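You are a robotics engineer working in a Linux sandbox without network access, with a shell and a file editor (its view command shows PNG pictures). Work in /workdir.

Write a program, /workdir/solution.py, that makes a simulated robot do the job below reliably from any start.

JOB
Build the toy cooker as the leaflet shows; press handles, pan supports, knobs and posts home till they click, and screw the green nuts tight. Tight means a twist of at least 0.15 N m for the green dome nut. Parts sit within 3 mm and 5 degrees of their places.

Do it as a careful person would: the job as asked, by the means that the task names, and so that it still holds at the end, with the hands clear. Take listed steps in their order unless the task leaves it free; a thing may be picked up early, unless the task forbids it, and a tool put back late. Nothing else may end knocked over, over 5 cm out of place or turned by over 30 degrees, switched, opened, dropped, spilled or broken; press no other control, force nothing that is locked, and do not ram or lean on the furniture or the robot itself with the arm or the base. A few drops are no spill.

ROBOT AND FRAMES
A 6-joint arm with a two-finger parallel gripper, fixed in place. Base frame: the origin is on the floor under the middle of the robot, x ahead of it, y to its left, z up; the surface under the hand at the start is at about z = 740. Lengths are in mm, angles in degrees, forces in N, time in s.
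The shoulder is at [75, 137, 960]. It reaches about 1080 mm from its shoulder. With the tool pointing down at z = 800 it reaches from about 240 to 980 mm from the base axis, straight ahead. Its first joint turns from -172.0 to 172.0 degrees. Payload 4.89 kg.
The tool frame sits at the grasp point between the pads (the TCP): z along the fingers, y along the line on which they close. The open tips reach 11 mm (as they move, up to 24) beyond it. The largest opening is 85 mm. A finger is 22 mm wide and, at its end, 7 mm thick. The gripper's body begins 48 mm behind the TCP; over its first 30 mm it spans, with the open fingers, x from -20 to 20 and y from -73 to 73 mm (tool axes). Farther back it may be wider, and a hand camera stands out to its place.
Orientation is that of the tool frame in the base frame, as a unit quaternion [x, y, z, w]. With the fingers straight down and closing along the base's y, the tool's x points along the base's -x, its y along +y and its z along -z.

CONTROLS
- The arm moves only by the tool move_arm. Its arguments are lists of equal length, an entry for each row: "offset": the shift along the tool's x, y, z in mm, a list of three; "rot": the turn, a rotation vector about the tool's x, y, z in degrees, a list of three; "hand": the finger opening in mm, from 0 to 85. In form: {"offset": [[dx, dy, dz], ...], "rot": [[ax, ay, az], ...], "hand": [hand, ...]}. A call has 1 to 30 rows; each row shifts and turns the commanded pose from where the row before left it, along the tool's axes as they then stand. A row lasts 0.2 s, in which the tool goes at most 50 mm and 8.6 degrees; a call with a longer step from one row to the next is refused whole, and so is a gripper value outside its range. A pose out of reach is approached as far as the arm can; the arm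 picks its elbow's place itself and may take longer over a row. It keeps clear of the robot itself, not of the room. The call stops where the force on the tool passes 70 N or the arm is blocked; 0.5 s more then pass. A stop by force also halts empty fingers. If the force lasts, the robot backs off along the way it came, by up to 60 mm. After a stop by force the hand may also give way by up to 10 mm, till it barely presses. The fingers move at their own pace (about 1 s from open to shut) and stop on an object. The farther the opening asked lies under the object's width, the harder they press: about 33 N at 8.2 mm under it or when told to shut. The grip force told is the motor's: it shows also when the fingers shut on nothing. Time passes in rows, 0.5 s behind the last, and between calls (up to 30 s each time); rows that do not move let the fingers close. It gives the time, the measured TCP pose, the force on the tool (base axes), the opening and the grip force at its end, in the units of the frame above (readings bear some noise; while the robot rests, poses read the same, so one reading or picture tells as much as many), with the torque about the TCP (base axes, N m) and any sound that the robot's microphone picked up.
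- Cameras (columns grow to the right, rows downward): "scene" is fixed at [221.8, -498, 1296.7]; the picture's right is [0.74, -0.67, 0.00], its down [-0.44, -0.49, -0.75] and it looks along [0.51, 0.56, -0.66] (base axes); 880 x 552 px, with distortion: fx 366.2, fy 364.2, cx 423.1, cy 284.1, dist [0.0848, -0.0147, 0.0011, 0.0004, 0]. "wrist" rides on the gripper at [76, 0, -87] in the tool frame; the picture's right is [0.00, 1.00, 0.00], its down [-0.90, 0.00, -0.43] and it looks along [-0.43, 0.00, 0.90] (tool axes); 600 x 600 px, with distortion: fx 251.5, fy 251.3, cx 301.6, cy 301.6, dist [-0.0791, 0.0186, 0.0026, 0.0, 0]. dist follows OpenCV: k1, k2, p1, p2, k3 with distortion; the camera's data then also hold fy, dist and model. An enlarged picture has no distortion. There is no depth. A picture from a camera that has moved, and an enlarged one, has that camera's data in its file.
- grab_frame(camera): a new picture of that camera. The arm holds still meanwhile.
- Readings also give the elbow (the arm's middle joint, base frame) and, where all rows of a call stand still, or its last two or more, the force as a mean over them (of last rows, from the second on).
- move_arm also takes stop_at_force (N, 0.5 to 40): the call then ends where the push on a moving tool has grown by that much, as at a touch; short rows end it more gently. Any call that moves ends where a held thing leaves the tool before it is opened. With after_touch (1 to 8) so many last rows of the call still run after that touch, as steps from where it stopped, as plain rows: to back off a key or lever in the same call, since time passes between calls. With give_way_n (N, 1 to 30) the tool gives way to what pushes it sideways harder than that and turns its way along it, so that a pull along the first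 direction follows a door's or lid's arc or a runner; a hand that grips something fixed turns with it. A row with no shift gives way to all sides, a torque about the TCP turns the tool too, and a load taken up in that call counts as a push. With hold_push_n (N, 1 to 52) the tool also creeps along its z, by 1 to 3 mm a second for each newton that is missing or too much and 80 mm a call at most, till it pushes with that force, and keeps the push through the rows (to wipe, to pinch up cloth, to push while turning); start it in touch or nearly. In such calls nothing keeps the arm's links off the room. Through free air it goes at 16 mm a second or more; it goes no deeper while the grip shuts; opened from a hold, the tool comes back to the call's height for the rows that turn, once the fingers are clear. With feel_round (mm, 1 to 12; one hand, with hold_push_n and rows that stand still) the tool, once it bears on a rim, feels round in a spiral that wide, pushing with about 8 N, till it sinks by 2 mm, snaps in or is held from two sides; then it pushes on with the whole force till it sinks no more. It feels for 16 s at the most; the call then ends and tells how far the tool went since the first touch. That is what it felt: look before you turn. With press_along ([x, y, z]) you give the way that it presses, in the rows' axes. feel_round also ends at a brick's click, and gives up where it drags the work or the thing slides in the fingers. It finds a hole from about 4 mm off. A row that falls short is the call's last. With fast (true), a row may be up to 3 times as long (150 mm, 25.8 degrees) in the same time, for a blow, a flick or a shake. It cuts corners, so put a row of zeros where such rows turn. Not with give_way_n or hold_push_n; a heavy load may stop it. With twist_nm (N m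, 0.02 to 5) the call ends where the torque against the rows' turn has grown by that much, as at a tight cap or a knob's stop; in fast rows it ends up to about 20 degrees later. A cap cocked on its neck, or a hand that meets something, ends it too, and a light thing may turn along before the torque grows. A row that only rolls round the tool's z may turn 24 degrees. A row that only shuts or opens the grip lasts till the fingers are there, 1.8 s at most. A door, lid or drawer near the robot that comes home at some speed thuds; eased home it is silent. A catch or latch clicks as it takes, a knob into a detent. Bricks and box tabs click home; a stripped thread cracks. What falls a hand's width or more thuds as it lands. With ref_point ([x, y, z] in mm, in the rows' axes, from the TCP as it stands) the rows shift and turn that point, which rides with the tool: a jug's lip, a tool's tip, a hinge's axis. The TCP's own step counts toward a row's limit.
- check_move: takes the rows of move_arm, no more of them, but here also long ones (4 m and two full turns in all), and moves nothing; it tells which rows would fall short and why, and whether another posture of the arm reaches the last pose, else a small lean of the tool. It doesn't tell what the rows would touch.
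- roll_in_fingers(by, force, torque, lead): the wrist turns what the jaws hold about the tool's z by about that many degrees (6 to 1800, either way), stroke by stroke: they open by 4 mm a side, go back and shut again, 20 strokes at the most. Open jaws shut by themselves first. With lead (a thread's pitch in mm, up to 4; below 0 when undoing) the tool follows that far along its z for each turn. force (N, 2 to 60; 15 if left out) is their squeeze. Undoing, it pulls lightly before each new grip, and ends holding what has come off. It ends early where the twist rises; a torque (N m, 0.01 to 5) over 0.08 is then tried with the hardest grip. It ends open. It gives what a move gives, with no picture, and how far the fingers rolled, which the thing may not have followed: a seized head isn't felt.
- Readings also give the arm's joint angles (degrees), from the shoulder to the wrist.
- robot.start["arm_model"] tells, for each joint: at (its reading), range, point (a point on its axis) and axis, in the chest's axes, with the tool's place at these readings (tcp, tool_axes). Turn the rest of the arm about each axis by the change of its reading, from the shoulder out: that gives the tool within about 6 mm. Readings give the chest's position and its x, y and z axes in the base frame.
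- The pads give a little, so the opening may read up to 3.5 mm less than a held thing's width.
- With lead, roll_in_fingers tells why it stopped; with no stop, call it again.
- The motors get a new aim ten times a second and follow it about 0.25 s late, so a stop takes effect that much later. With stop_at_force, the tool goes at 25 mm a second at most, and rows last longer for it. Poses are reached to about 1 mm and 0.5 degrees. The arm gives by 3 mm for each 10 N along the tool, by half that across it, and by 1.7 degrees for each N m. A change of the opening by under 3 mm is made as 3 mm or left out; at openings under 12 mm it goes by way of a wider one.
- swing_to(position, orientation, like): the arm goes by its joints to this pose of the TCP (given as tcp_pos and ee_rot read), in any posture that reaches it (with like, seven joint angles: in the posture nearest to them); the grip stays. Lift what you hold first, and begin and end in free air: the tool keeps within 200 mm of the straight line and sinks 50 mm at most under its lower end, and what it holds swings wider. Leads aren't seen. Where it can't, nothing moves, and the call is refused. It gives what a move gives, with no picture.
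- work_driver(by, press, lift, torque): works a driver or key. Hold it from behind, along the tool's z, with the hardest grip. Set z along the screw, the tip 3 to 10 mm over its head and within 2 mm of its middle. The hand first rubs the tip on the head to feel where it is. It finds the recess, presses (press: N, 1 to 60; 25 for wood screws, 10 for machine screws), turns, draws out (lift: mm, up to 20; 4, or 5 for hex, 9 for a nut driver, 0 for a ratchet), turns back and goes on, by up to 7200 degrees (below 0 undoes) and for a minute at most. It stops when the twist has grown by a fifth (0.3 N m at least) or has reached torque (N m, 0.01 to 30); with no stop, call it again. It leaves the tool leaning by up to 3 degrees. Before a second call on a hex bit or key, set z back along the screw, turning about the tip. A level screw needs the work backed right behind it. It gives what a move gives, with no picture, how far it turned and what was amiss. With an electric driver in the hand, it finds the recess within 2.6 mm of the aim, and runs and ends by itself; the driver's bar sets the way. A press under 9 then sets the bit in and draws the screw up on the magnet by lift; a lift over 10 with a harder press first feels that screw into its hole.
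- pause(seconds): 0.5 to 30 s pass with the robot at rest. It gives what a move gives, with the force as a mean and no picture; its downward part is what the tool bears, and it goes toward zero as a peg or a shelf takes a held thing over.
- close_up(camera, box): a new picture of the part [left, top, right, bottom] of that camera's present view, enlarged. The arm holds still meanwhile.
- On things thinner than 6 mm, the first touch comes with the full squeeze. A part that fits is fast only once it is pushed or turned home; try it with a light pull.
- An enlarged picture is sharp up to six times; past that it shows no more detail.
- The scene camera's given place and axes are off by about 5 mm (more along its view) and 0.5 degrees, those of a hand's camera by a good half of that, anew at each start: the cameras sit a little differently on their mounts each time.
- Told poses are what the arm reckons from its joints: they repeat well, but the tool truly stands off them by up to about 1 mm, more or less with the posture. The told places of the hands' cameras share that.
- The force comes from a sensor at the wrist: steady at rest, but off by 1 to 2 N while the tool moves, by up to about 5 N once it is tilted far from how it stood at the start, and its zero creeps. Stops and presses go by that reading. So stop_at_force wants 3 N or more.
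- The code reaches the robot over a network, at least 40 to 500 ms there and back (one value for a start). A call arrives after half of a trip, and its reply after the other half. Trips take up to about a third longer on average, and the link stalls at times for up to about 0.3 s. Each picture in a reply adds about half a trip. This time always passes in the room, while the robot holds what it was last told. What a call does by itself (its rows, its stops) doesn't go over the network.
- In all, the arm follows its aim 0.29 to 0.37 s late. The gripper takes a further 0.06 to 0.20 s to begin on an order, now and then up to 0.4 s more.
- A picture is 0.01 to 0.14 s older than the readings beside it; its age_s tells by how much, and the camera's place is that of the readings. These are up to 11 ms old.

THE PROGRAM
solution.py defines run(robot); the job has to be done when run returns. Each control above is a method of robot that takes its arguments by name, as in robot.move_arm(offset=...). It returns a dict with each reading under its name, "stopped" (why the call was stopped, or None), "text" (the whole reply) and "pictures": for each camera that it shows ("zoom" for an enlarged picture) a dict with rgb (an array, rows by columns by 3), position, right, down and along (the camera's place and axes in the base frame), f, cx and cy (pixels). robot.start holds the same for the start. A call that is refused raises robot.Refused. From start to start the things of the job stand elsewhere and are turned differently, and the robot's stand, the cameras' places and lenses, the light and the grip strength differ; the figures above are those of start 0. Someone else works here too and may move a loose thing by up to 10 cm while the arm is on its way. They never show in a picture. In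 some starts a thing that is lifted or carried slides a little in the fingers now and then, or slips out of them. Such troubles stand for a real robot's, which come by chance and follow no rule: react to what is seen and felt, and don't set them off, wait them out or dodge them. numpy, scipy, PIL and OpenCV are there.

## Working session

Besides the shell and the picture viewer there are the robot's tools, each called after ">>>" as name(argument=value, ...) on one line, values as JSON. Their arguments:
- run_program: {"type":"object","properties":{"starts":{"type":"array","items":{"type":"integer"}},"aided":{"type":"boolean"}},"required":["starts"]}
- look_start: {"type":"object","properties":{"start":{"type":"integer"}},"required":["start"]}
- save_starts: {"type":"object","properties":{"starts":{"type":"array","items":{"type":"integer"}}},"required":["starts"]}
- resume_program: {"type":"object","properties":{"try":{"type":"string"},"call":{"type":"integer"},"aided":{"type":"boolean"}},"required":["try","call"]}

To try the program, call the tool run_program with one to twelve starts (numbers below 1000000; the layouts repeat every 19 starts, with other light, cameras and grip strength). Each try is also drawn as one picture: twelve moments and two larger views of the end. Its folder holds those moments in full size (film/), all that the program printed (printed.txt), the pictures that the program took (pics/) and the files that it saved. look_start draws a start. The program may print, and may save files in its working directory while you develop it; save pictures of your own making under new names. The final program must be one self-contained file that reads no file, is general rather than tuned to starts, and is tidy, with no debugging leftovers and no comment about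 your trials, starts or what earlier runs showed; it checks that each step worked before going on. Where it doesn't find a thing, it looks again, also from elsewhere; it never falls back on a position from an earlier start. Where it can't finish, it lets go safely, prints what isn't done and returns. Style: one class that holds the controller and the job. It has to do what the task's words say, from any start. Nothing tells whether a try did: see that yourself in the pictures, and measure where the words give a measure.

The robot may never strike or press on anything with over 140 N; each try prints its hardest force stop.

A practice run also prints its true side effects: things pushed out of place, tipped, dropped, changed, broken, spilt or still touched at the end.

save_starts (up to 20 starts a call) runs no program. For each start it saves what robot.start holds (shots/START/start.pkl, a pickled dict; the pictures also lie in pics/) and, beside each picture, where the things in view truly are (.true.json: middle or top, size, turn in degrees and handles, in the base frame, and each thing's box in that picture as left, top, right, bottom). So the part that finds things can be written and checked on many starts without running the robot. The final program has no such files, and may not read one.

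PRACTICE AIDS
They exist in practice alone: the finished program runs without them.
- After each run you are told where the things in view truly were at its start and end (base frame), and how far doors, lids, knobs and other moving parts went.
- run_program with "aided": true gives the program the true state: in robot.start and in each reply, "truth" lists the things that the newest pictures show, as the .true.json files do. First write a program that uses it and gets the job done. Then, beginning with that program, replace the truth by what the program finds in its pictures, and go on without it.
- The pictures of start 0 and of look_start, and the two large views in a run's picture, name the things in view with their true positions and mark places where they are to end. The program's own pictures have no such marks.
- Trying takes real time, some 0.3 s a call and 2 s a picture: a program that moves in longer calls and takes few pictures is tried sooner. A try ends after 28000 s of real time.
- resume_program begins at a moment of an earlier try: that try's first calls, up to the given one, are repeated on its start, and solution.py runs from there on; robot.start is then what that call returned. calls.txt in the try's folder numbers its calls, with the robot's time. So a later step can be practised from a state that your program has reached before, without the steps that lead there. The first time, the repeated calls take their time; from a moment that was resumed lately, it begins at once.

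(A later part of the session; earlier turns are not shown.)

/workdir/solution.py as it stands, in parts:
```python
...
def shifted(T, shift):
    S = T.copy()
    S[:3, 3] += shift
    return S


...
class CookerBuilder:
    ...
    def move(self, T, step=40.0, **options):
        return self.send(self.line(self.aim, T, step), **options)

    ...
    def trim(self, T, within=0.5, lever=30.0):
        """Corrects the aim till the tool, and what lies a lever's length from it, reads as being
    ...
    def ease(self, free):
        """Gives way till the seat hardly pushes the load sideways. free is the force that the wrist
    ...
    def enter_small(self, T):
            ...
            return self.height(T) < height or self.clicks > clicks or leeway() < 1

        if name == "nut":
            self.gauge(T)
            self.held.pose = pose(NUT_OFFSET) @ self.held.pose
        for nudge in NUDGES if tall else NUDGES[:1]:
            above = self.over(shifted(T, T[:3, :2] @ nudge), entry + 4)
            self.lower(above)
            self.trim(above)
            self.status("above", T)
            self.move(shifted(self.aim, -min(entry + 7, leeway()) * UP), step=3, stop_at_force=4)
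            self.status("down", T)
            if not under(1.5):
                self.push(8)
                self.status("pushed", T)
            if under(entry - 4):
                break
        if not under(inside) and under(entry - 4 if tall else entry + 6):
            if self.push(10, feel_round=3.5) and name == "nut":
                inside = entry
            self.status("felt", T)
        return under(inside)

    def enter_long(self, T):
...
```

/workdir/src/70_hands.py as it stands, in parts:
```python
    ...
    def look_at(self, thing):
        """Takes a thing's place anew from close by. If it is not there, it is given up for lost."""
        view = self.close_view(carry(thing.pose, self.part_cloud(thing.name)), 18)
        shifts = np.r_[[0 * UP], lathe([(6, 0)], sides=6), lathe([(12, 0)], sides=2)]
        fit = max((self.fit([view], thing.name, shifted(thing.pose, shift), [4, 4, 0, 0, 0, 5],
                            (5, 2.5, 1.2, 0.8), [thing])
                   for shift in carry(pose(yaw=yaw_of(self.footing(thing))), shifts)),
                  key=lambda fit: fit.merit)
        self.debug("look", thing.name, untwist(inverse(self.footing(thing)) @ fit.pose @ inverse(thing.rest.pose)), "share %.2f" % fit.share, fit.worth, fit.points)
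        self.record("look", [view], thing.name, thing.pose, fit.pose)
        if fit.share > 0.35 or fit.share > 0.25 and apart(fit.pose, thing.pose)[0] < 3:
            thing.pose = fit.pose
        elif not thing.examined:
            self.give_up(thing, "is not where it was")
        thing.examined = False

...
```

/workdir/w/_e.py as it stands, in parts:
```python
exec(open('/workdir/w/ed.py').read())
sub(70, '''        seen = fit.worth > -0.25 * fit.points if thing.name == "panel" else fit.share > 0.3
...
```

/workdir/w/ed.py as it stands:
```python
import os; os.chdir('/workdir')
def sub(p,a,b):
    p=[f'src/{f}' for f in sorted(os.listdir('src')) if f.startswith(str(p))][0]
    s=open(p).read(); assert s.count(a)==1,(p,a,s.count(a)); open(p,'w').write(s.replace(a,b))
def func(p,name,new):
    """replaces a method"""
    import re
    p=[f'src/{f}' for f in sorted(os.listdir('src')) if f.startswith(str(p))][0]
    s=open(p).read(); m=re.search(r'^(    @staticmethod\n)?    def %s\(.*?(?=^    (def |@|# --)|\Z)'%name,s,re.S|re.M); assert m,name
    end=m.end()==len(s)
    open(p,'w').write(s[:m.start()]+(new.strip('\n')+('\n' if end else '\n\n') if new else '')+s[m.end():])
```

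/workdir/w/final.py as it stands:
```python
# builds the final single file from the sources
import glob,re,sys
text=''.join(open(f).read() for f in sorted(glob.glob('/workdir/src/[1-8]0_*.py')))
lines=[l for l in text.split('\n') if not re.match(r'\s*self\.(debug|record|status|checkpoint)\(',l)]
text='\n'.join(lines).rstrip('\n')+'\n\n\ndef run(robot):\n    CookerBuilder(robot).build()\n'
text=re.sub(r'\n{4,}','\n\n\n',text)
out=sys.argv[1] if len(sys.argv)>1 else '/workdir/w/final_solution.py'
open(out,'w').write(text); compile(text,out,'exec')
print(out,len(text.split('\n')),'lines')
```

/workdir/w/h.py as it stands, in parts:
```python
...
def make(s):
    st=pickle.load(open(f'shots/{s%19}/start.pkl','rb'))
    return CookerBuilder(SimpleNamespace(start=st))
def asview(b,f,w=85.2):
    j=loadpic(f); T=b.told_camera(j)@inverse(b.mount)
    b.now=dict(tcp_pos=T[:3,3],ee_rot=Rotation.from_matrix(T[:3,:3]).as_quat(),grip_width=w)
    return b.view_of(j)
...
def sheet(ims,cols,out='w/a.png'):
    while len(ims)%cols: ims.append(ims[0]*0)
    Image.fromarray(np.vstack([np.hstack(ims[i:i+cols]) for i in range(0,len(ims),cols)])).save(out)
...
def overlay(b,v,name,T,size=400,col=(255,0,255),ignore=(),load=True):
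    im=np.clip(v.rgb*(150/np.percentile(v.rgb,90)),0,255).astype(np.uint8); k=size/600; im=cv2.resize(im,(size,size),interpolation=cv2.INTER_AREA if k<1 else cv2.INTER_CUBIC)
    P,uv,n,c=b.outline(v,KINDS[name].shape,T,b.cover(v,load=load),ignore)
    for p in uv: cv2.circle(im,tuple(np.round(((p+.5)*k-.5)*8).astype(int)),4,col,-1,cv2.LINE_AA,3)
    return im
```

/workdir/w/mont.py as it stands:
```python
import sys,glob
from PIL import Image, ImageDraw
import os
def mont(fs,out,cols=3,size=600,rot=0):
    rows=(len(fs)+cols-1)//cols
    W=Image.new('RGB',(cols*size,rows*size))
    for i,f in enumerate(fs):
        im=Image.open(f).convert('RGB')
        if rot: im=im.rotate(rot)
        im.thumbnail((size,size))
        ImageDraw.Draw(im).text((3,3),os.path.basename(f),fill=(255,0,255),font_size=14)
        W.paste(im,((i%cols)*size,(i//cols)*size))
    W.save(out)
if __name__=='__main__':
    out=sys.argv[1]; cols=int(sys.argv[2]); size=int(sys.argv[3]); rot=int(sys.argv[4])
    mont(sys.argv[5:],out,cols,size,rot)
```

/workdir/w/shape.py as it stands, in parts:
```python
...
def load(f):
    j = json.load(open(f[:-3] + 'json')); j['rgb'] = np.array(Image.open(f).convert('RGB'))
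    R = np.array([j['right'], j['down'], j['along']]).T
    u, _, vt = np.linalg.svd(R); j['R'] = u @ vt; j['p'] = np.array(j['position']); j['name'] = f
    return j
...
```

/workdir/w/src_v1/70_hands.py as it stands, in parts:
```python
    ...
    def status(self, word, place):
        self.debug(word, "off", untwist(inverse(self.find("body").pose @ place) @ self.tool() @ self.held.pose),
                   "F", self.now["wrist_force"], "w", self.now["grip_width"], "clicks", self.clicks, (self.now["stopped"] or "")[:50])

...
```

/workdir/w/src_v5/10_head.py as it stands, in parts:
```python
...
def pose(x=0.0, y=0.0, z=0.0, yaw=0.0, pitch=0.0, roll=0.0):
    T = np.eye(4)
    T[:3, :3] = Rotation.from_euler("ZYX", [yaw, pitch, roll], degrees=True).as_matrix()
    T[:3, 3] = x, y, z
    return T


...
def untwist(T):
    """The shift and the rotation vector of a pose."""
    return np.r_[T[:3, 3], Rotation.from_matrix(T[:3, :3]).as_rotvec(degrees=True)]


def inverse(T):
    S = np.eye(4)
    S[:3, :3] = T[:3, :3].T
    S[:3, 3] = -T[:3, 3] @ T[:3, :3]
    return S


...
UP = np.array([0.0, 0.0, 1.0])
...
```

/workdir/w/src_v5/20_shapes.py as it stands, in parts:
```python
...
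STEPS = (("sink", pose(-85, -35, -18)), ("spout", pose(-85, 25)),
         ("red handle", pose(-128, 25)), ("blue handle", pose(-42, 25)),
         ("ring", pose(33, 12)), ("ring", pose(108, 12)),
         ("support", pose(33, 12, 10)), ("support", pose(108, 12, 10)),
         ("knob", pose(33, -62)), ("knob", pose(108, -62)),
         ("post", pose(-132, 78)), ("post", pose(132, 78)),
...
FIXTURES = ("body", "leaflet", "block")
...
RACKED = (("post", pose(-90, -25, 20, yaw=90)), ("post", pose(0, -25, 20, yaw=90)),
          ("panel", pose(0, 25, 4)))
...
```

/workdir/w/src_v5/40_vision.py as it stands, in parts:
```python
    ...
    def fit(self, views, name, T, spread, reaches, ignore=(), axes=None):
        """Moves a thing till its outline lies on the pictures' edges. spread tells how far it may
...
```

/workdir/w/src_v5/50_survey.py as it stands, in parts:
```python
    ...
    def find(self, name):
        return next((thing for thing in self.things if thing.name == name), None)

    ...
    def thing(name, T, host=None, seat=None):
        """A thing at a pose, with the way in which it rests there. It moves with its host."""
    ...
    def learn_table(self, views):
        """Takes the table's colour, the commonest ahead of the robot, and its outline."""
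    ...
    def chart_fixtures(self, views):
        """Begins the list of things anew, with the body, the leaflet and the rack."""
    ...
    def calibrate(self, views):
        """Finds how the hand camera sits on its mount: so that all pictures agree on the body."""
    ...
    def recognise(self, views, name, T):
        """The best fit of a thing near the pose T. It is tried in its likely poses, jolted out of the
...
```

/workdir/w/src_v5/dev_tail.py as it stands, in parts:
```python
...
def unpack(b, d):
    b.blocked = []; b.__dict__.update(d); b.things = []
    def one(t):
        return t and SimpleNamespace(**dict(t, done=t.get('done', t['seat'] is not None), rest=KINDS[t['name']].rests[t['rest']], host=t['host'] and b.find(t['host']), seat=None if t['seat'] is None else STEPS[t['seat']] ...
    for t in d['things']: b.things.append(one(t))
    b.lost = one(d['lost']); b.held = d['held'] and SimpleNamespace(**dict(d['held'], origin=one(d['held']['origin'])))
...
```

```bash
cd /workdir
cat > w/t_rel.py <<'E'
import pickle,glob,numpy as np,sys
from scipy.spatial.transform import Rotation as R
np.set_printoptions(precision=1,suppress=True,linewidth=200)
rows=[]
for r in sorted(glob.glob('runs/055_*')):
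    first,T,tool,hp,lean,body=pickle.load(open(r+'/first.pkl','rb'))
    if first and body:
        B=body[0]; a=np.radians(B['yaw']); Rb=np.array([[np.cos(a),-np.sin(a)],[np.sin(a),np.cos(a)]])
        d=Rb.T@(first[0][:2]-B['centre'][:2])-[-85,9.7]; dy=(first[1]-B['yaw']+180)%360-180
        print(r[-3:],'lean',lean,'middle off',d,'z',first[0][2]-841,'yaw',dy,'tilt',first[2],'tool z in body',Rb.T@tool[:2,2],'tool y',Rb.T@tool[:2,1])
    for m,F0,F1,n,b,a,j in pickle.load(open(r+'/rel.pkl','rb')):
        rows.append((m,np.hypot(*F0[:2]),np.hypot(*F1[:2]),n,b[2] if b else np.nan,j,bool(a)))
rows=np.array(rows,float)
for m in (0,1):
    v=rows[rows[:,0]==m]; print(m,len(v),'F0',np.percentile(v[:,1],[10,50,90]),'F1',np.percentile(v[:,2],[10,50,90,100]),'calls',v[:,3].mean().round(1),'tilt',np.nanpercentile(v[:,4],[50,90,100]),'jumps',v[:,5].sum(),'seen',v[:,6].sum())
E
python3 w/t_rel.py; grep -n "spout\|down\|pushed\|felt\|body \[" runs/055_start113/log.txt | tail -32 | cut -c1-150
```

```text
104 lean 45 middle off [1.  0.3] z -1.0 yaw 0.0 tilt 1 tool z in body [ 0.7 -0.1] tool y [0.1 1. ]
106 lean -36 middle off [1.2 0.8] z 1.0 yaw 0.0 tilt 1 tool z in body [ 0.9 -0.1] tool y [-0.1 -1. ]
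108 lean -45 middle off [1.5 0.3] z 0.0 yaw 1.0 tilt 0 tool z in body [ 0.7 -0.1] tool y [-0.1 -1. ]
113 lean -36 middle off [0.8 1.8] z 0.0 yaw 1.0 tilt 1 tool z in body [ 0.8 -0.1] tool y [-0.1 -1. ]
125 lean -36 middle off [0.2 1.8] z 0.0 yaw 0.0 tilt 1 tool z in body [ 0.8 -0.1] tool y [-0.1 -1. ]
132 lean -36 middle off [-0.2 -0.2] z 0.0 yaw 1.0 tilt 0 tool z in body [ 0.8 -0.1] tool y [-0.1 -1. ]
147 lean -36 middle off [1.4 0.7] z 1.0 yaw 0.0 tilt 0 tool z in body [ 0.8 -0.1] tool y [-0.1 -1. ]
152 lean 58 middle off [ 0.2 -0.8] z 0.0 yaw 1.0 tilt 0 tool z in body [ 0.6 -0. ] tool y [0.1 1. ]
0 126 F0 [3.8 6.  8.1] F1 [ 3.8  6.   8.1 10.2] calls 0.0 tilt [0. 1. 2.] jumps 0.0 seen 126.0
1 126 F0 [4.1 6.  8. ] F1 [0.2 0.7 1.6 2. ] calls 3.5 tilt [0. 1. 3.] jumps 0.0 seen 126.0
28:[44 109] down off [-0.22 -0.37 -1.47  0.12  0.06  0.01] F [0.3, -0.2, 0.6] M [0.02, -0.02, 0.05] w 57.6 clicks 0 stopped in row 11: the force o
31:[50 126] look spout [-4.19 -0.74 -0.    0.    0.   -5.4 ] share 0.72 148 298
32:[55 136] grip spout lean -12 skew -12 off [0.77 0.   0.02] width 20.9 force 24.8 [-0.7, -0.1, 0.2]
33:[61 157] load spout [ 0.4  0.4 -0.1  0.5 -0.7 -0.4] 0.81 150 202
34:[61 157] load spout [ 0.7  0.4 -0.5  0.4 -0.5 -0.4] 0.82 152 202
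35:[61 157] load spout [ 1.8  0.4 -1.8  0.1 -0.1 -0.4] 0.82 159 203
36:[61 157] load spout [-0.1  0.3  0.4 -0.7 -1.3 -0.3] 0.81 148 202
38:[68 177] look spout [ 1.1  -0.36 -0.   -0.   -0.    0.32] share 0.55 150 318
39:[72 187] grip spout lean -36 skew 0.0 off [-0.36 -0.   -0.2 ] width 18.7 force 24.6 [-1.1, -0.4, 0.2]
40:[76 199] load spout [ 0.1 -0.1 -0.9 -0.3 -1.7 -0.9] 0.96 226 244
41:[76 199] load spout [ 0.1 -0.1 -0.8 -0.3 -1.7 -0.9] 0.96 228 244
42:[76 199] load spout [ 1.1  0.3  0.7 -0.  -2.8  0.2] 0.91 207 241
43:[76 199] load spout [ 1.7  0.5  3.1  0.9 -6.9  2.3] 0.64 75 251
44:[77 199] body [ 0.36  1.59 -0.05  0.    0.    0.09] share 0.81
46:[90 221] down off [-0.33  0.42 15.22  0.04 -0.22 -0.2 ] F [-1.6, -0.4, -0.6] M [-0.04, -0.07, 0.16] w 18.7 clicks 0 stopped in row 4: the force on
47:[92 225] pushed off [-0.24  0.18 14.92  0.1   0.07  0.21] F [-1.7, -0.7, -0.1] M [-0.04, -0.04, 0.14] w 18.7 clicks 0 
49:[98 233] down off [-1.74 -0.23 16.92  0.1   0.07  0.21] F [-1.6, -0.7, -0.4] M [-0.03, -0.05, 0.15] w 18.7 clicks 0 stopped in row 3: the force on
50:[100 237] pushed off [-1.44 -0.43 16.62  0.1   0.07  0.21] F [-1.8, -1.1, 0.1] M [0.0, -0.07, 0.18] w 18.7 clicks 0 
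52:[104 243] down off [ 1.26 -0.1  17.22  0.1   0.07  0.21] F [-1.6, -0.5, -0.1] M [0.04, -0.08, 0.17] w 18.7 clicks 0 stopped in row 3: the force on
53:[106 247] pushed off [ 0.86  0.07 16.91 -0.3  -0.16  0.08] F [-3.6, 1.1, 2.6] M [-0.01, 0.03, 0.1] w 18.7 clicks 0 
55:[108 250] down off [ 0.04 -0.95 16.5   0.04  0.15  0.16] F [-1.7, -0.7, -0.5] M [-0.01, -0.09, 0.18] w 18.7 clicks 0 stopped in row 3: the force on
56:[110 253] pushed off [-0.13 -1.1  16.33 -0.04  0.08  0.13] F [-2.3, -0.7, 2.2] M [-0.08, -0.06, 0.17] w 18.7 clicks 0 
58:[119 266] down off [-0.67  1.08 17.32  0.04  0.07 -0.01] F [-1.4, -0.7, -0.3] M [-0.02, -0.06, 0.14] w 18.7 clicks 0 stopped in row 3: the force on
59:[121 270] pushed off [-0.58  1.27 17.38  0.14 -0.11  0.14] F [-1.7, -0.8, 2.6] M [-0.06, -0.07, 0.15] w 18.7 clicks 0 
61:[124 274] down off [-2.67  0.35 17.12  0.06  0.08 -0.38] F [-1.6, -0.4, -0.7] M [-0.07, -0.08, 0.19] w 18.7 clicks 0 stopped in row 3: the force on
62:[126 278] pushed off [-2.47  0.54 17.09  0.05 -0.15 -0.38] F [-1.7, -0.8, 2.2] M [-0.09, -0.04, 0.16] w 18.7 clicks 0 
64:[128 281] down off [ 2.36 -0.24 17.37 -0.35  0.28  0.04] F [-1.0, -0.3, -0.6] M [-0.06, -0.04, 0.11] w 18.7 clicks 0 stopped in row 3: the force on
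65:[130 285] pushed off [ 2.52 -0.29 17.41 -0.32  0.16  0.15] F [-1.3, -0.5, 2.4] M [-0.11, -0.03, 0.13] w 18.7 clicks 0 
67:[132 288] down off [-4.11 -0.12 17.32  0.02 -0.22  0.16] F [-1.3, -0.6, -0.1] M [0.01, -0.06, 0.13] w 18.7 clicks 0 stopped in row 3: the force on
68:[134 292] pushed off [-3.93 -0.04 17.37  0.19 -0.41  0.17] F [-0.4, 0.0, 2.1] M [-0.04, -0.05, 0.14] w 18.7 clicks 0 
70:[140 300] down off [ 3.58  0.1  17.36 -0.28 -0.02 -0.29] F [-1.0, -0.7, -0.4] M [0.0, -0.05, 0.12] w 18.7 clicks 0 stopped in row 3: the force on
71:[142 304] pushed off [ 3.61  0.25 17.29 -0.21 -0.09 -0.24] F [-1.7, -1.1, 2.3] M [-0.07, -0.01, 0.13] w 18.7 clicks 0 
```

```bash
cd /workdir; python3 - <<'E'
exec(open('/workdir/w/ed.py').read())
sub(70,'''            self.trim(above)
            self.status("above", T)
            self.move(shifted(self.aim, -min(entry + 7''','''            self.trim(above)
            free = self.now["wrist_force"]
            self.status("above", T)
            self.move(shifted(self.aim, -min(entry + 7''')
sub(70,'''                inside = entry
            self.status("felt", T)
''','''                inside = entry
            self.ease(free)
            self.status("felt", T)
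''')
E
python3 w/final.py /workdir/solution.py
python3 - <<'E'
import glob,json,os,re
R='runs/046_start155'
calls=[l.split() for l in open(R+'/calls.txt')]
s=''.join({'move_arm':'m','grab_frame':'G','close_up':'c','roll_in_fingers':'R'}.get(c[3],'?') for c in calls if len(c)>3)
print([ (m.start()+1,calls[m.start()][1]) for m in re.finditer(r'(m+G){6}',s)])
pics=sorted(glob.glob(R+'/pics/*.png'),key=lambda f:int(os.path.basename(f).split('_')[0]))
pics=[p for p in pics if not os.path.basename(p).startswith('000')]
idx=[i+1 for i,c in enumerate(s) if c in 'Gc']
print(len(pics),len(idx))
json.dump(dict(zip(idx,pics)),open('w/_pics.json','w'))
print(' '.join(f'{i}{s[i-1]}' for i in idx if 380<i<690))
E
```

```text
/workdir/solution.py 2005 lines
[(1, '2.6'), (13, '28.4'), (128, '296.6'), (381, '817.2'), (429, '939.6'), (464, '1030.0'), (519, '1172.0'), (552, '1256.5'), (587, '1344.1')]
211 211
390G 392G 394G 396G 398G 400G 402c 404c 406c 408c 410c 412c 414c 416c 418c 421c 424c 428c 433G 435G 437G 439G 441G 443G 445c 447c 449c 451c 453c 456c 459c 463c 468G 470G 472G 474G 476G 478G 480c 482c 484c 486c 488c 491c 494c 498c 500c 503c 506c 508c 510c 513c 516c 518c 522G 524G 526G 528G 530G 532G 534c 536c 538c 540c 542c 545c 548c 551c 556G 558G 560G 562G 564G 566G 568c 570c 572c 574c 576c 579c 582c 586c 591G 593G 595G 597G 599G 601G 603c 606c 609c 613c 616c 618c 620c 622c 624c 627c 630c 634c 638c 646G 647G 654G 664G 669c 671c 673c 676c 679c 687c
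```

```bash
cd /workdir; python3 w/mont.py w/a.png 4 360 0 $(python3 -c "
import json; d=json.load(open('w/_pics.json')); print(*[d[str(i)] for i in (390,392,400,402,418,421,445,480,603,606,609,616)])")
```

```text
(no output)
```

View /workdir/w/a.png

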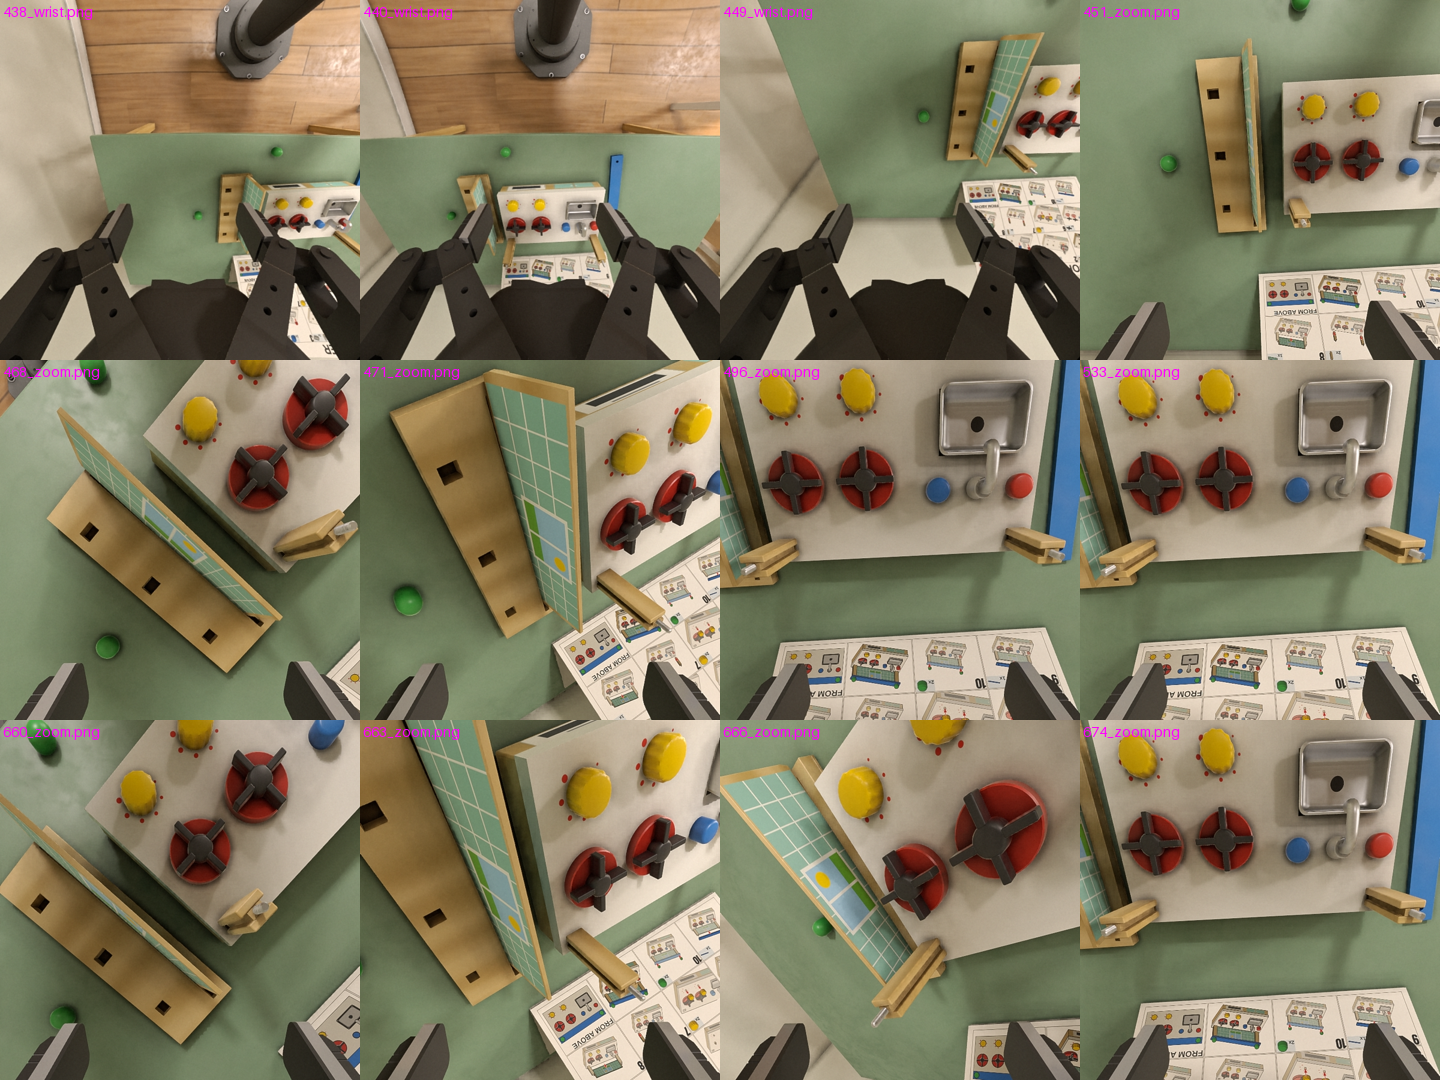

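```bash
cd /workdir; cat w/rec.py | head -40; sed -n 1,62p src/40_vision.py; sed -n '/def fit(/,$p' src/40_vision.py; ls runs/*_start117/state_* runs/*_start98/state_* runs/*_start79/state_* 2>/dev/null | tr '\n' ' '
```

```text
# python3 w/rec.py RUNS tags names|calls [cols size] : overlays of the recorded fits
exec(open('w/h.py').read())
def records(run):
    f=open(f'runs/{run}/rec.pkl','rb')
    while True:
        try: yield pickle.load(f)
        except EOFError: return
def restore(b,run,r):
    unpack(b,r['state']); m=b.mount; vs=[]
    for v in r['views']:
        b.mounts=[m]*20; b.mount=m
        vs.append(asview(b,picfile(run,v['told'],v['K']),v['opening']))
    b.mount=m
    return vs
def own(b,r):
    return [t for t in b.things if t.name==r['name'] and apart(t.pose,r['before'])[0]<9]
if __name__=='__main__':
    b=make(0); ims=[]; size=int(sys.argv[5]) if len(sys.argv)>5 else 400
    for run in sys.argv[1].split(','):
      for r in records(run):
        if (sys.argv[2]=='all' or r['tag'] in sys.argv[2].split(',')) and (sys.argv[3]=='all' or r['name'].split()[-1] in sys.argv[3].split(',') or str(r['call']) in sys.argv[3].split(',')):
          for v in restore(b,run,r):
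            im=overlay(b,v,r['name'],r['after'],size,ignore=own(b,r),load=r['tag']!='load')
            cv2.putText(im,f"{run[4:]} {r['call']} {r['tag']}",(4,16),0,.5,(0,255,255),1); ims.append(im)
    print(len(ims)); cols=int(sys.argv[4]) if len(sys.argv)>4 else 4
    sheet(ims[:cols*(1500//size)],cols)

    # --------------------------------------------------------------------------------- pictures

    @staticmethod
    def told_camera(picture):
        """The camera's pose as a picture tells it."""
        T = pose(*picture["position"])
        axes = np.array([picture["right"], picture["down"], picture["along"]]).T
        T[:3, :3] = Rotation.from_matrix(axes).as_matrix()
        return T

    def view_of(self, picture):
        """A hand camera picture without distortion, with its colours against the table's."""
        rgb = np.asarray(picture["rgb"], np.float32)
        K = np.array([[picture["f"], 0, picture["cx"]],
                      [0, picture.get("fy", picture["f"]), picture["cy"]], [0, 0, 1]])
        if np.any(picture.get("dist", 0)):
            rgb = cv2.undistort(rgb, K, np.asarray(picture["dist"], float))
        rgb = cv2.GaussianBlur(rgb, (0, 0), 0.7)
        log = np.log(rgb + 12)
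        tint = np.dstack([log[..., 0] - log[..., 1], log[..., 2] - log[..., 1], log.mean(2)])
        view = SimpleNamespace(rgb=rgb, tint=tint - self.table_colour, K=K, told=self.told_camera(picture),
                               opening=self.now["grip_width"], load=self.held, seams=False)
        self.mounts.append(inverse(self.tool()) @ view.told)
        first = self.mounts[0]
        self.mount = first @ twist(np.mean([untwist(inverse(first) @ M) for M in self.mounts], 0))
        return view

    def wide_view(self):
        return self.view_of(self.robot.grab_frame(camera="wrist")["pictures"]["wrist"])

    def close_view(self, points, margin):
        """An enlarged picture that holds these points and so many mm round them."""
        lens = self.lens
        local = carry(inverse(self.tool() @ self.mount @ self.mount_error), points)
        local[:, 2] = np.maximum(local[:, 2], 20)
        ray = np.clip(local[:, :2] / local[:, 2:], -1.4, 1.4)
        r2 = (ray ** 2).sum(1, keepdims=True)
        uv = ray * (1 + lens["dist"][0] * r2 + lens["dist"][1] * r2 ** 2) * lens["f"]
        uv += lens["cx"], lens["cy"]
        pad, size = margin * lens["f"] / local[:, 2:], lens["rgb"].shape[0]
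        low, high = np.clip((uv - pad).min(0), 0, size), np.clip((uv + pad).max(0), 0, size)
        side = int(np.clip((high - low).max(), size / 6, size))
        if side > 0.85 * size:
            return self.wide_view()
        left, top = np.clip((low + high - side) / 2, 0, size - side).astype(int).tolist()
        reply = self.robot.close_up(camera="wrist", box=[left, top, left + side, top + side])
        return self.view_of(reply["pictures"]["zoom"])

    def camera(self, view):
        return view.told @ self.mount_error

    def tool_in(self, view):
        return view.told @ inverse(self.mount)

    def project(self, view, points):
        """The pixels at which a picture shows these points."""
        local = carry(inverse(self.camera(view)), points)
        return (local @ view.K.T)[..., :2] / np.maximum(local[..., 2:], 5)

    def silhouette(self, view, T, shape, shrink=1, seam=0):
        """The pixels that a shape fills, in a picture made smaller by a factor; or only those of a
    def fit(self, views, name, T, spread, reaches, ignore=(), axes=None):
        """Moves a thing till its outline lies on the pictures' edges. spread tells how far it may
        be off along and about the axes (0: not at all), reaches how far to look for edges. Gives
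        the pose, the share of the outline that was found (in the level direction where it is
        least), found less missed points as worth, and both together as merit."""
        frame = shifted(np.eye(4), carry(T, KINDS[name].middle)) if axes is None else axes
        free = np.flatnonzero(spread)
        stiffness = np.r_[np.asarray(spread, float)[free], 0.15] ** -2
        local, v = inverse(frame) @ T, np.zeros(6)
        covers = [self.cover(view, load=axes is None) for view in views]
        for reach in np.repeat(reaches, 2):
            T = frame @ twist(v) @ local
            nudged = [frame @ twist(v + 0.01 * np.eye(6)[i]) @ local for i in free]
            rows = [np.zeros((0, len(free) + 4))]
            for view, cover in zip(views, covers):
                points, uv, normals, paints = self.outline(view, KINDS[name].shape, T, cover, ignore)
                if len(points):
                    scale = view.K[0, 0] / np.median(carry(inverse(self.camera(view)) @ T, points)[:, 2])
                    pixels = np.clip(reach * scale, 2, 80)
                    offset, good = self.edges(view, uv, normals, paints, pixels)
                    slopes = [((self.project(view, carry(S, points)) - uv) * normals).sum(1) / 0.01
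                              for S in nudged]
                    rows.append(np.column_stack([good, offset, np.full(len(uv), pixels), *slopes,
                                                 np.full(len(uv), scale)]))
            data = np.concatenate(rows)
            good, offset, pixels, J = data[:, 0] > 0, data[:, 1], data[:, 2], data[:, 3:]
            if good.sum() < 12:
                count = len(good)
                return SimpleNamespace(pose=T, share=0.0, worth=-count, merit=-count, points=count)
            change = np.zeros(len(stiffness))
            for _ in range(6):
                weight = 0.05 * good / (1 + ((offset - J @ change) / np.maximum(pixels / 4, 0.7)) ** 2) ** 2
                change = np.linalg.solve((J.T * weight) @ J + np.diag(stiffness),
                                         (J.T * weight) @ offset - np.r_[v[free], 0] * stiffness)
            v[free] += change[:-1]
        found = good & (abs(offset - J @ change) < 0.7 * pixels)
        sway = J[:, :2] / J[:, -1:]
        shares = np.linalg.eigvals(np.linalg.solve(sway.T @ sway + 0.3 * np.eye(2),
                                                   sway[found].T @ sway[found]))
        share, worth = float(shares.real.min()), int(2 * found.sum() - len(found))
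        return SimpleNamespace(pose=frame @ twist(v) @ local, share=share, worth=worth,
                               merit=worth + share * len(found), points=len(found))
runs/025_start79/state_106.pkl runs/025_start79/state_108.pkl runs/025_start79/state_132.pkl runs/025_start79/state_180.pkl runs/025_start79/state_191.pkl runs/025_start79/state_273.pkl runs/025_start79/state_284.pkl runs/025_start79/state_335.pkl runs/025_start79/state_352.pkl runs/025_start79/state_364.pkl runs/025_start79/state_390.pkl runs/025_start79/state_40.pkl runs/025_start79/state_417.pkl runs/025_start79/state_441.pkl runs/025_start79/state_458.pkl runs/025_start79/state_484.pkl runs/025_start79/state_511.pkl runs/025_start79/state_522.pkl runs/025_start79/state_573.pkl runs/025_start79/state_618.pkl runs/025_start79/state_64.pkl runs/025_start79/state_663.pkl runs/025_start79/state_717.pkl runs/025_start79/state_78.pkl runs/025_start79/state_92.pkl runs/028_start98/state_1007.pkl runs/028_start98/state_1110.pkl runs/028_start98/state_1121.pkl runs/028_start98/state_1192.pkl runs/028_start98/state_144.pkl runs/028_start98/state_156.pkl runs/028_start98/state_222.pkl runs/028_start98/state_252.pkl runs/028_start98/state_264.pkl runs/028_start98/state_290.pkl runs/028_start98/state_300.pkl runs/028_start98/state_343.pkl runs/028_start98/state_362.pkl runs/028_start98/state_370.pkl runs/028_start98/state_38.pkl runs/028_start98/state_406.pkl runs/028_start98/state_502.pkl runs/028_start98/state_535.pkl runs/028_start98/state_547.pkl runs/028_start98/state_579.pkl runs/028_start98/state_590.pkl runs/028_start98/state_639.pkl runs/028_start98/state_664.pkl runs/028_start98/state_699.pkl runs/028_start98/state_726.pkl runs/028_start98/state_87.pkl runs/028_start98/state_935.pkl runs/028_start98/state_984.pkl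 runs/028_start98/state_99.pkl runs/030_start117/state_121.pkl runs/030_start117/state_131.pkl runs/030_start117/state_186.pkl runs/030_start117/state_210.pkl runs/030_start117/state_221.pkl runs/030_start117/state_266.pkl runs/030_start117/state_279.pkl runs/030_start117/state_305.pkl runs/030_start117/state_317.pkl runs/030_start117/state_371.pkl runs/030_start117/state_382.pkl runs/030_start117/state_40.pkl runs/030_start117/state_471.pkl runs/030_start117/state_482.pkl runs/030_start117/state_561.pkl runs/030_start117/state_571.pkl runs/030_start117/state_624.pkl runs/030_start117/state_87.pkl 
```

```bash
cd /workdir; grep -n -A9 "^def asview\|^def make" w/h.py; sed -n 1,8p w/h.py; cat > w/t_panel.py <<'E'
__name__='x'; exec(open('w/rec.py').read())
import json,time
P={int(k):v for k,v in json.load(open('w/_pics.json')).items()}
b=make(0); st=pickle.load(open('runs/025_start79/state_484.pkl','rb')); unpack(b,st); m=b.mount
def V(*ids):
    out=[]
    for i in ids: b.mounts=[m]*20; b.mount=m; out.append(asview(b,P[i],85.0))
    b.mount=m; return out
b.held=None
try:
    b.__dict__.update(pickle.load(open('w/_cal.pkl','rb')))
except Exception:
    b.table_colour=0*b.table_colour; tour=V(2,4,6,8,10,12); b.learn_table(tour); b.mount_error=np.eye(4)
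    b.chart_fixtures(tour); b.calibrate(V(*[i for i in P if 13<i<28])); B=b.find('body').pose; b.chart_fixtures(tour); b.find('body').pose=B
    b.things=[t for t in b.things if t.name in FIXTURES]; body=b.find('body')
    b.things+=[b.thing(n,body.pose@s,body,s) for n,s in STEPS[:12]]
    pickle.dump({k:getattr(b,k) for k in('table_colour','table','mount_error','things','table_z')},open('w/_cal.pkl','wb'))
slot=b.find('block').pose@RACKED[2][1]
b.debug=lambda *a: print(*a) if a[0]=='examine' else None
b.record=lambda *a: None
ims=[]
for ids in ((402,404,406,408),(414,416,418,421),(453,456,459,463),(603,606,609,613)):
    vs=V(*ids); t=time.time(); f=b.recognise(vs,'panel',shifted(slot,25*UP))
    print(ids,untwist(inverse(slot)@b.thing('panel',f.pose).pose).round(1),'share %.2f'%f.share,f.worth,f.points,round(time.time()-t))
    if len(ims)<8: ims+=[overlay(b,v,'panel',f.pose,380) for v in vs]
sheet(ims,4)
E
timeout 500 python3 w/t_panel.py
```

```text
9:def make(s):
10-    st=pickle.load(open(f'shots/{s%19}/start.pkl','rb'))
11-    return CookerBuilder(SimpleNamespace(start=st))
12:def asview(b,f,w=85.2):
13-    j=loadpic(f); T=b.told_camera(j)@inverse(b.mount)
14-    b.now=dict(tcp_pos=T[:3,3],ee_rot=Rotation.from_matrix(T[:3,:3]).as_quat(),grip_width=w)
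15-    return b.view_of(j)
16-CookerBuilder.debug=lambda s,*a: print(*a)
17-CookerBuilder.record=lambda s,*a: None
18-NM={'toy cooker body':'body','toy sink':'sink','toy spout':'spout','toy hob ring':'ring','tiled back panel':'panel','blue top rail':'rail','red tap handle':'red handle','blue tap handle':'blue handle','toy pan support':'support','toy cooker knob':'knob','grooved post':'post','green dome nut':'nut'}
19-def draw(b,v,things=None):
20-    im=np.clip(v.rgb,0,255).astype(np.uint8).copy()
21-    for t in (things or b.things):
import sys,glob,json,pickle,time
from PIL import Image
for f in ('10_head','20_shapes'): exec(compile(open(f'src/{f}.py').read(),f,'exec'))
_src=''.join(open(f).read() for f in sorted(glob.glob('src/[3-8]0_*.py'))); open('/tmp/cls.py','w').write(_src); exec(compile(_src,'/tmp/cls.py','exec'))
_t=open('src/dev_tail.py').read(); exec(_t[_t.index('def pack'):_t.index('def checkpoint')])
np.set_printoptions(precision=2, suppress=True, linewidth=170)
def loadpic(f):
    j=json.load(open(f[:-3]+'json')); j['rgb']=np.array(Image.open(f).convert('RGB')); return j
locate body [0.81, 0.5] [([720.0, -44.4], -87.1, 0.58, 556), ([720.0, -44.5], 92.9, 0.34, -705)]
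locate leaflet [0.83, 0.38] [([953.9, -22.9], 3.9, 0.7, 239)]
locate block [0.56, 0.19] [([731.4, -272.3], -176.1, 0.56, -169), ([731.4, -272.7], 3.8, 0.83, 400)]
calibration shares [0.97, 0.93, 0.98, 0.96, 0.96, 0.97]
mount [ -2.73   1.18   1.11  -0.21   0.18   0.28 722.57 -44.98 800.05 -87.26] rms px 0.18
calibration shares [0.96, 0.92, 0.95, 0.96, 0.94, 0.96]
mount [ -2.8    1.11   1.06  -0.23   0.19   0.3  722.57 -44.98 800.07 -87.28] rms px 0.17
locate body [0.82, 0.47] [([722.9, -44.9], -87.3, 0.8, 1120), ([722.9, -44.8], 92.7, 0.37, -490)]
locate leaflet [0.84, 0.34] [([957.9, -23.3], 3.6, 0.77, 282)]
locate block [0.56, 0.18] [([734.3, -272.7], -176.2, 0.61, -142), ([734.2, -272.9], 3.7, 0.88, 572)]
examine panel 88 [(0.29, 127, 1.0), (0.29, 127, -1.0), (0.29, 127, 1.0), (0.29, 127, -1.0)]
(402, 404, 406, 408) [-51.4  17.1  -7.1  -0.2   3.1  -0.7] share 0.22 111 477 8
examine panel 88 [(0.24, 301, -0.98), (0.2, 296, -0.98), (0.24, 295, 0.98), (0.24, 295, -0.98)]
(414, 416, 418, 421) [-40.2  25.8  12.    9.7   4.2  -0.7] share 0.20 239 475 8
examine panel 88 [(0.37, 415, -0.99), (0.37, 410, -0.99), (0.35, 404, 0.99), (0.35, 404, -0.99)]
(453, 456, 459, 463) [-11.1  -0.9   8.6   6.7  13.  179.1] share 0.37 359 723 11
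examine panel 88 [(0.33, 341, 0.99), (0.33, 340, -0.99), (0.33, 339, -0.99), (0.33, 339, 0.99)]
(603, 606, 609, 613) [ 9.7  0.   6.8 -7.3  4.2 -0.2] share 0.32 327 687 11
```

View /workdir/w/a.png

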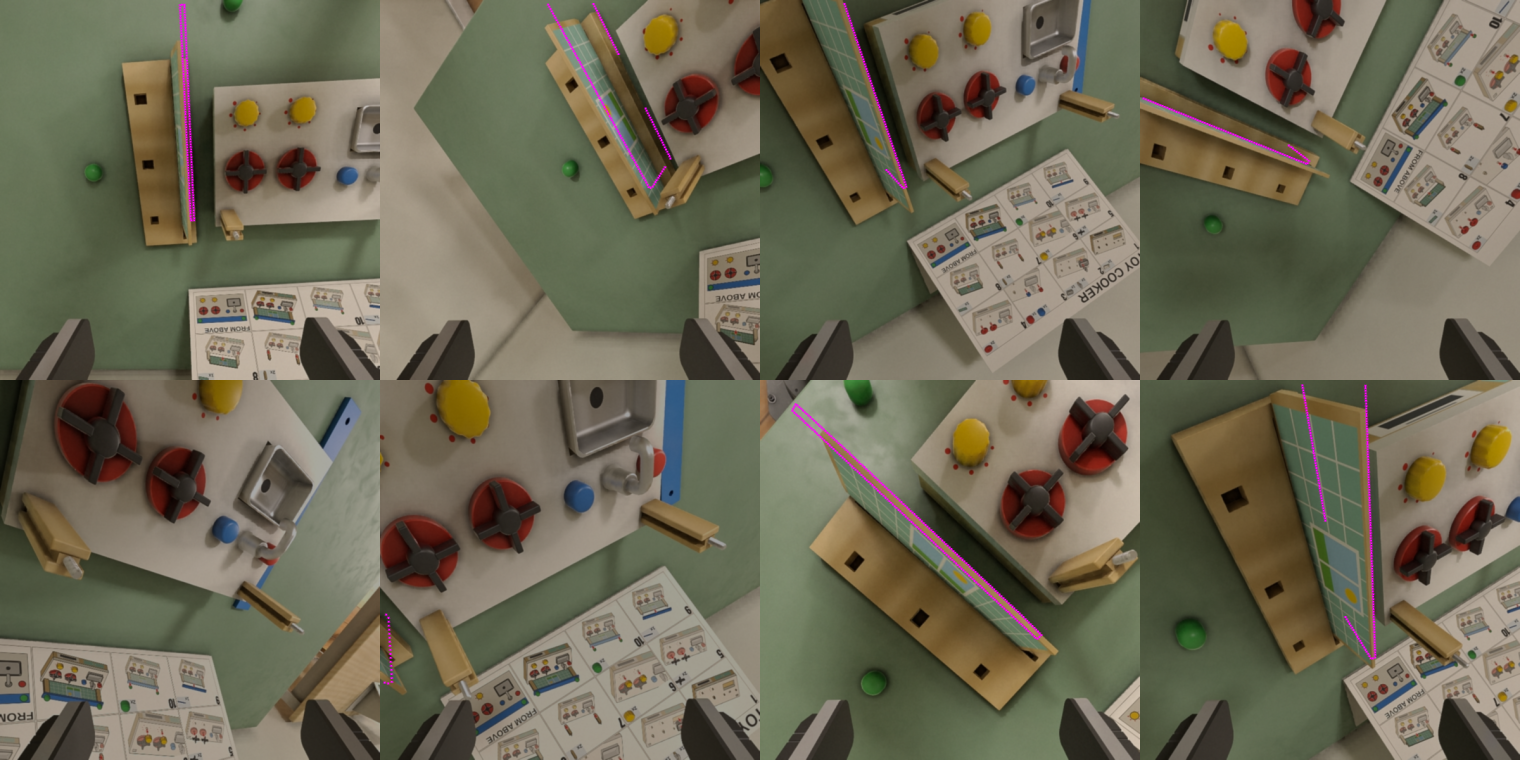

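```bash
cd /workdir; sed -n '/def edges(/,/def fit(/p' src/40_vision.py | head -48; sed -n '/^PAINTS/,$p' src/20_shapes.py
```

```text
    def edges(view, uv, normals, paints, reach):
        """How far along each normal the nearest fitting edge lies, and whether there is one.
        Where a thing is seen against its own colour, any sharp edge fits."""
        s, row = np.arange(-reach - 3, reach + 3.01, 0.5), np.arange(len(uv))
        xy = (uv[:, None] + normals[:, None] * s[None, :, None]).astype(np.float32)
        rgb, tint = (cv2.remap(image, xy, None, cv2.INTER_LINEAR, borderMode=cv2.BORDER_REPLICATE)
                     for image in (view.rgb, view.tint))
        slope = np.linalg.norm(ndimage.gaussian_filter1d(rgb, 1.5, axis=1, order=1), axis=2)
        colour = np.einsum("psc,pkc->psk", tint, CHANGES[paints])
        drop = -9 * ndimage.gaussian_filter1d(colour, 3, axis=1, order=1).min(2)
        alike = np.array([bears(*tint[:, -1].T) for bears, _ in PAINTS.values()])[paints, row]
        drop = np.where(alike[:, None] & (slope > 1.2), np.maximum(drop, 0.3), drop)
        strength = slope * np.clip(drop, 0, 0.6)
        peaks = (strength >= np.roll(strength, 1, 1)) & (strength >= np.roll(strength, -1, 1))
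        k = np.argmax(strength * peaks * np.exp(-(s / reach) ** 2) * (abs(s) <= reach), axis=1)
        k = np.clip(k, 1, len(s) - 2)
        a, b, c = strength[row, k - 1], strength[row, k], strength[row, k + 1]
        offset = s[k] + np.clip(0.25 * (a - c) / np.minimum(a - 2 * b + c, -1e-6), -0.5, 0.5)
        return offset, (abs(s[k]) <= reach) & (drop[row, k] > 0.15) & (slope[row, k] > 0.7)

    def fit(self, views, name, T, spread, reaches, ignore=(), axes=None):
PAINTS = {
    "table": (lambda r, b, v: (abs(r) < 0.09) & (b < 0.09) & (b > -0.16), [(0, 0, 0)]),
    "white": (lambda r, b, v: (r + b > 0.17) & (abs(r - b) < 0.2) & (v > -0.15), [(0.8, 0.8, 1.2)]),
    "steel": (lambda r, b, v: (r + b > 0.14) & (abs(r - b) < 0.25) & (v > -0.6),
              [(3, 3, 0), (-1, 2, 0)]),
    "stud": (lambda r, b, v: (r + b > 0.14) & (abs(r - b) < 0.25), [(3, 3, 0), (-1, 2, 0)]),
    "dark": (lambda r, b, v: (r + b > 0.12) & (abs(r - b) < 0.3) & (v < -0.3),
             [(0.7, 0.7, -1.2), (-1.2, 0, -0.2)]),
    "busy": (lambda r, b, v: ndimage.morphological_gradient(v, len(v) // 100 + 1) > 0.16, [(0, 0, 0)]),
    "hole": (lambda r, b, v: v < -1.5, [(0, 0, -2.5)]),
    "any": (lambda r, b, v: np.isfinite(v), [(0, 0, -1)]),
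    "wood": (lambda r, b, v: (r > 0.16) & (r < 0.55) & (b < -0.05) & (b > -0.6), [(2, -1.5, 0)]),
    "red": (lambda r, b, v: r > 0.6, [(1.2, 0, 0)]),
    "blue": (lambda r, b, v: (b > 0.3) & (r < -0.15), [(-0.9, 1.1, 0)]),
    "yellow": (lambda r, b, v: (b < -0.6) & (r > 0.08), [(0.4, -0.9, 0)]),
    "green": (lambda r, b, v: (r < -0.2) & (b < -0.17), [(-1.3, -1.3, 0)]),
}
CHANGES = np.array([(changes[0], changes[-1]) for _, changes in PAINTS.values()])
```

```bash
cd /workdir; sed '/^ims=\[\]/,$d' w/t_panel.py > w/t_panel0.py; cat w/t_panel0.py - > w/t_panel2.py <<'E'
ims=[]
for ids in ((402,404,406,408),(414,416,418,421),(453,456,459,463),(603,606,609,613)):
    vs=V(*ids); fs=[]
    for x in (-24,-16,-8,8,16,24):
        S=slot@pose(x,0,8,pitch=-3.7*np.sign(x))
        fs.append((b.fit(vs,'panel',S,[5,5,5,12,12,12],(6,3,1.5)),x))
    print(ids,[(x,round(f.share,2),f.worth) for f,x in fs])
    f=max(fs,key=lambda p:p[0].worth)[0]; f=b.fit(vs,'panel',f.pose,[2,2,2,4,4,4],(2,1))
    print('   ',untwist(inverse(slot)@f.pose).round(1),'share %.2f'%f.share,f.worth,f.points)
    if ids[0] in(402,603): ims+=[overlay(b,v,'panel',f.pose,380) for v in vs]
sheet(ims,4)
E
timeout 500 python3 w/t_panel2.py
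```

```text
(402, 404, 406, 408) [(-24, 0.35, -102), (-16, 0.37, -90), (-8, 0.07, -75), (8, 0.16, -89), (16, 0.21, -150), (24, 0.1, -97)]
    [-9.3  1.7  8.1 -1.2  5.2  0.3] share 0.02 -44 466
(414, 416, 418, 421) [(-24, 0.23, -136), (-16, 0.31, -129), (-8, 0.25, -148), (8, 0.03, -155), (16, 0.2, -169), (24, 0.04, -192)]
    [-16.1   0.5   7.3  -0.4   5.7  -0.4] share 0.28 -141 391
(453, 456, 459, 463) [(-24, 0.39, -57), (-16, 0.29, -291), (-8, 0.26, -97), (8, 0.1, -326), (16, 0.23, -333), (24, 0.03, -376)]
    [-19.    0.3  13.6  -0.9   2.4  -0.6] share 0.34 -152 858
(603, 606, 609, 613) [(-24, 0.45, 107), (-16, 0.35, -60), (-8, 0.16, 78), (8, 0.04, -129), (16, 0.2, -201), (24, 0.06, -223)]
    [-22.   -5.6   3.7  -6.1   2.4   1.9] share 0.39 20 562
```

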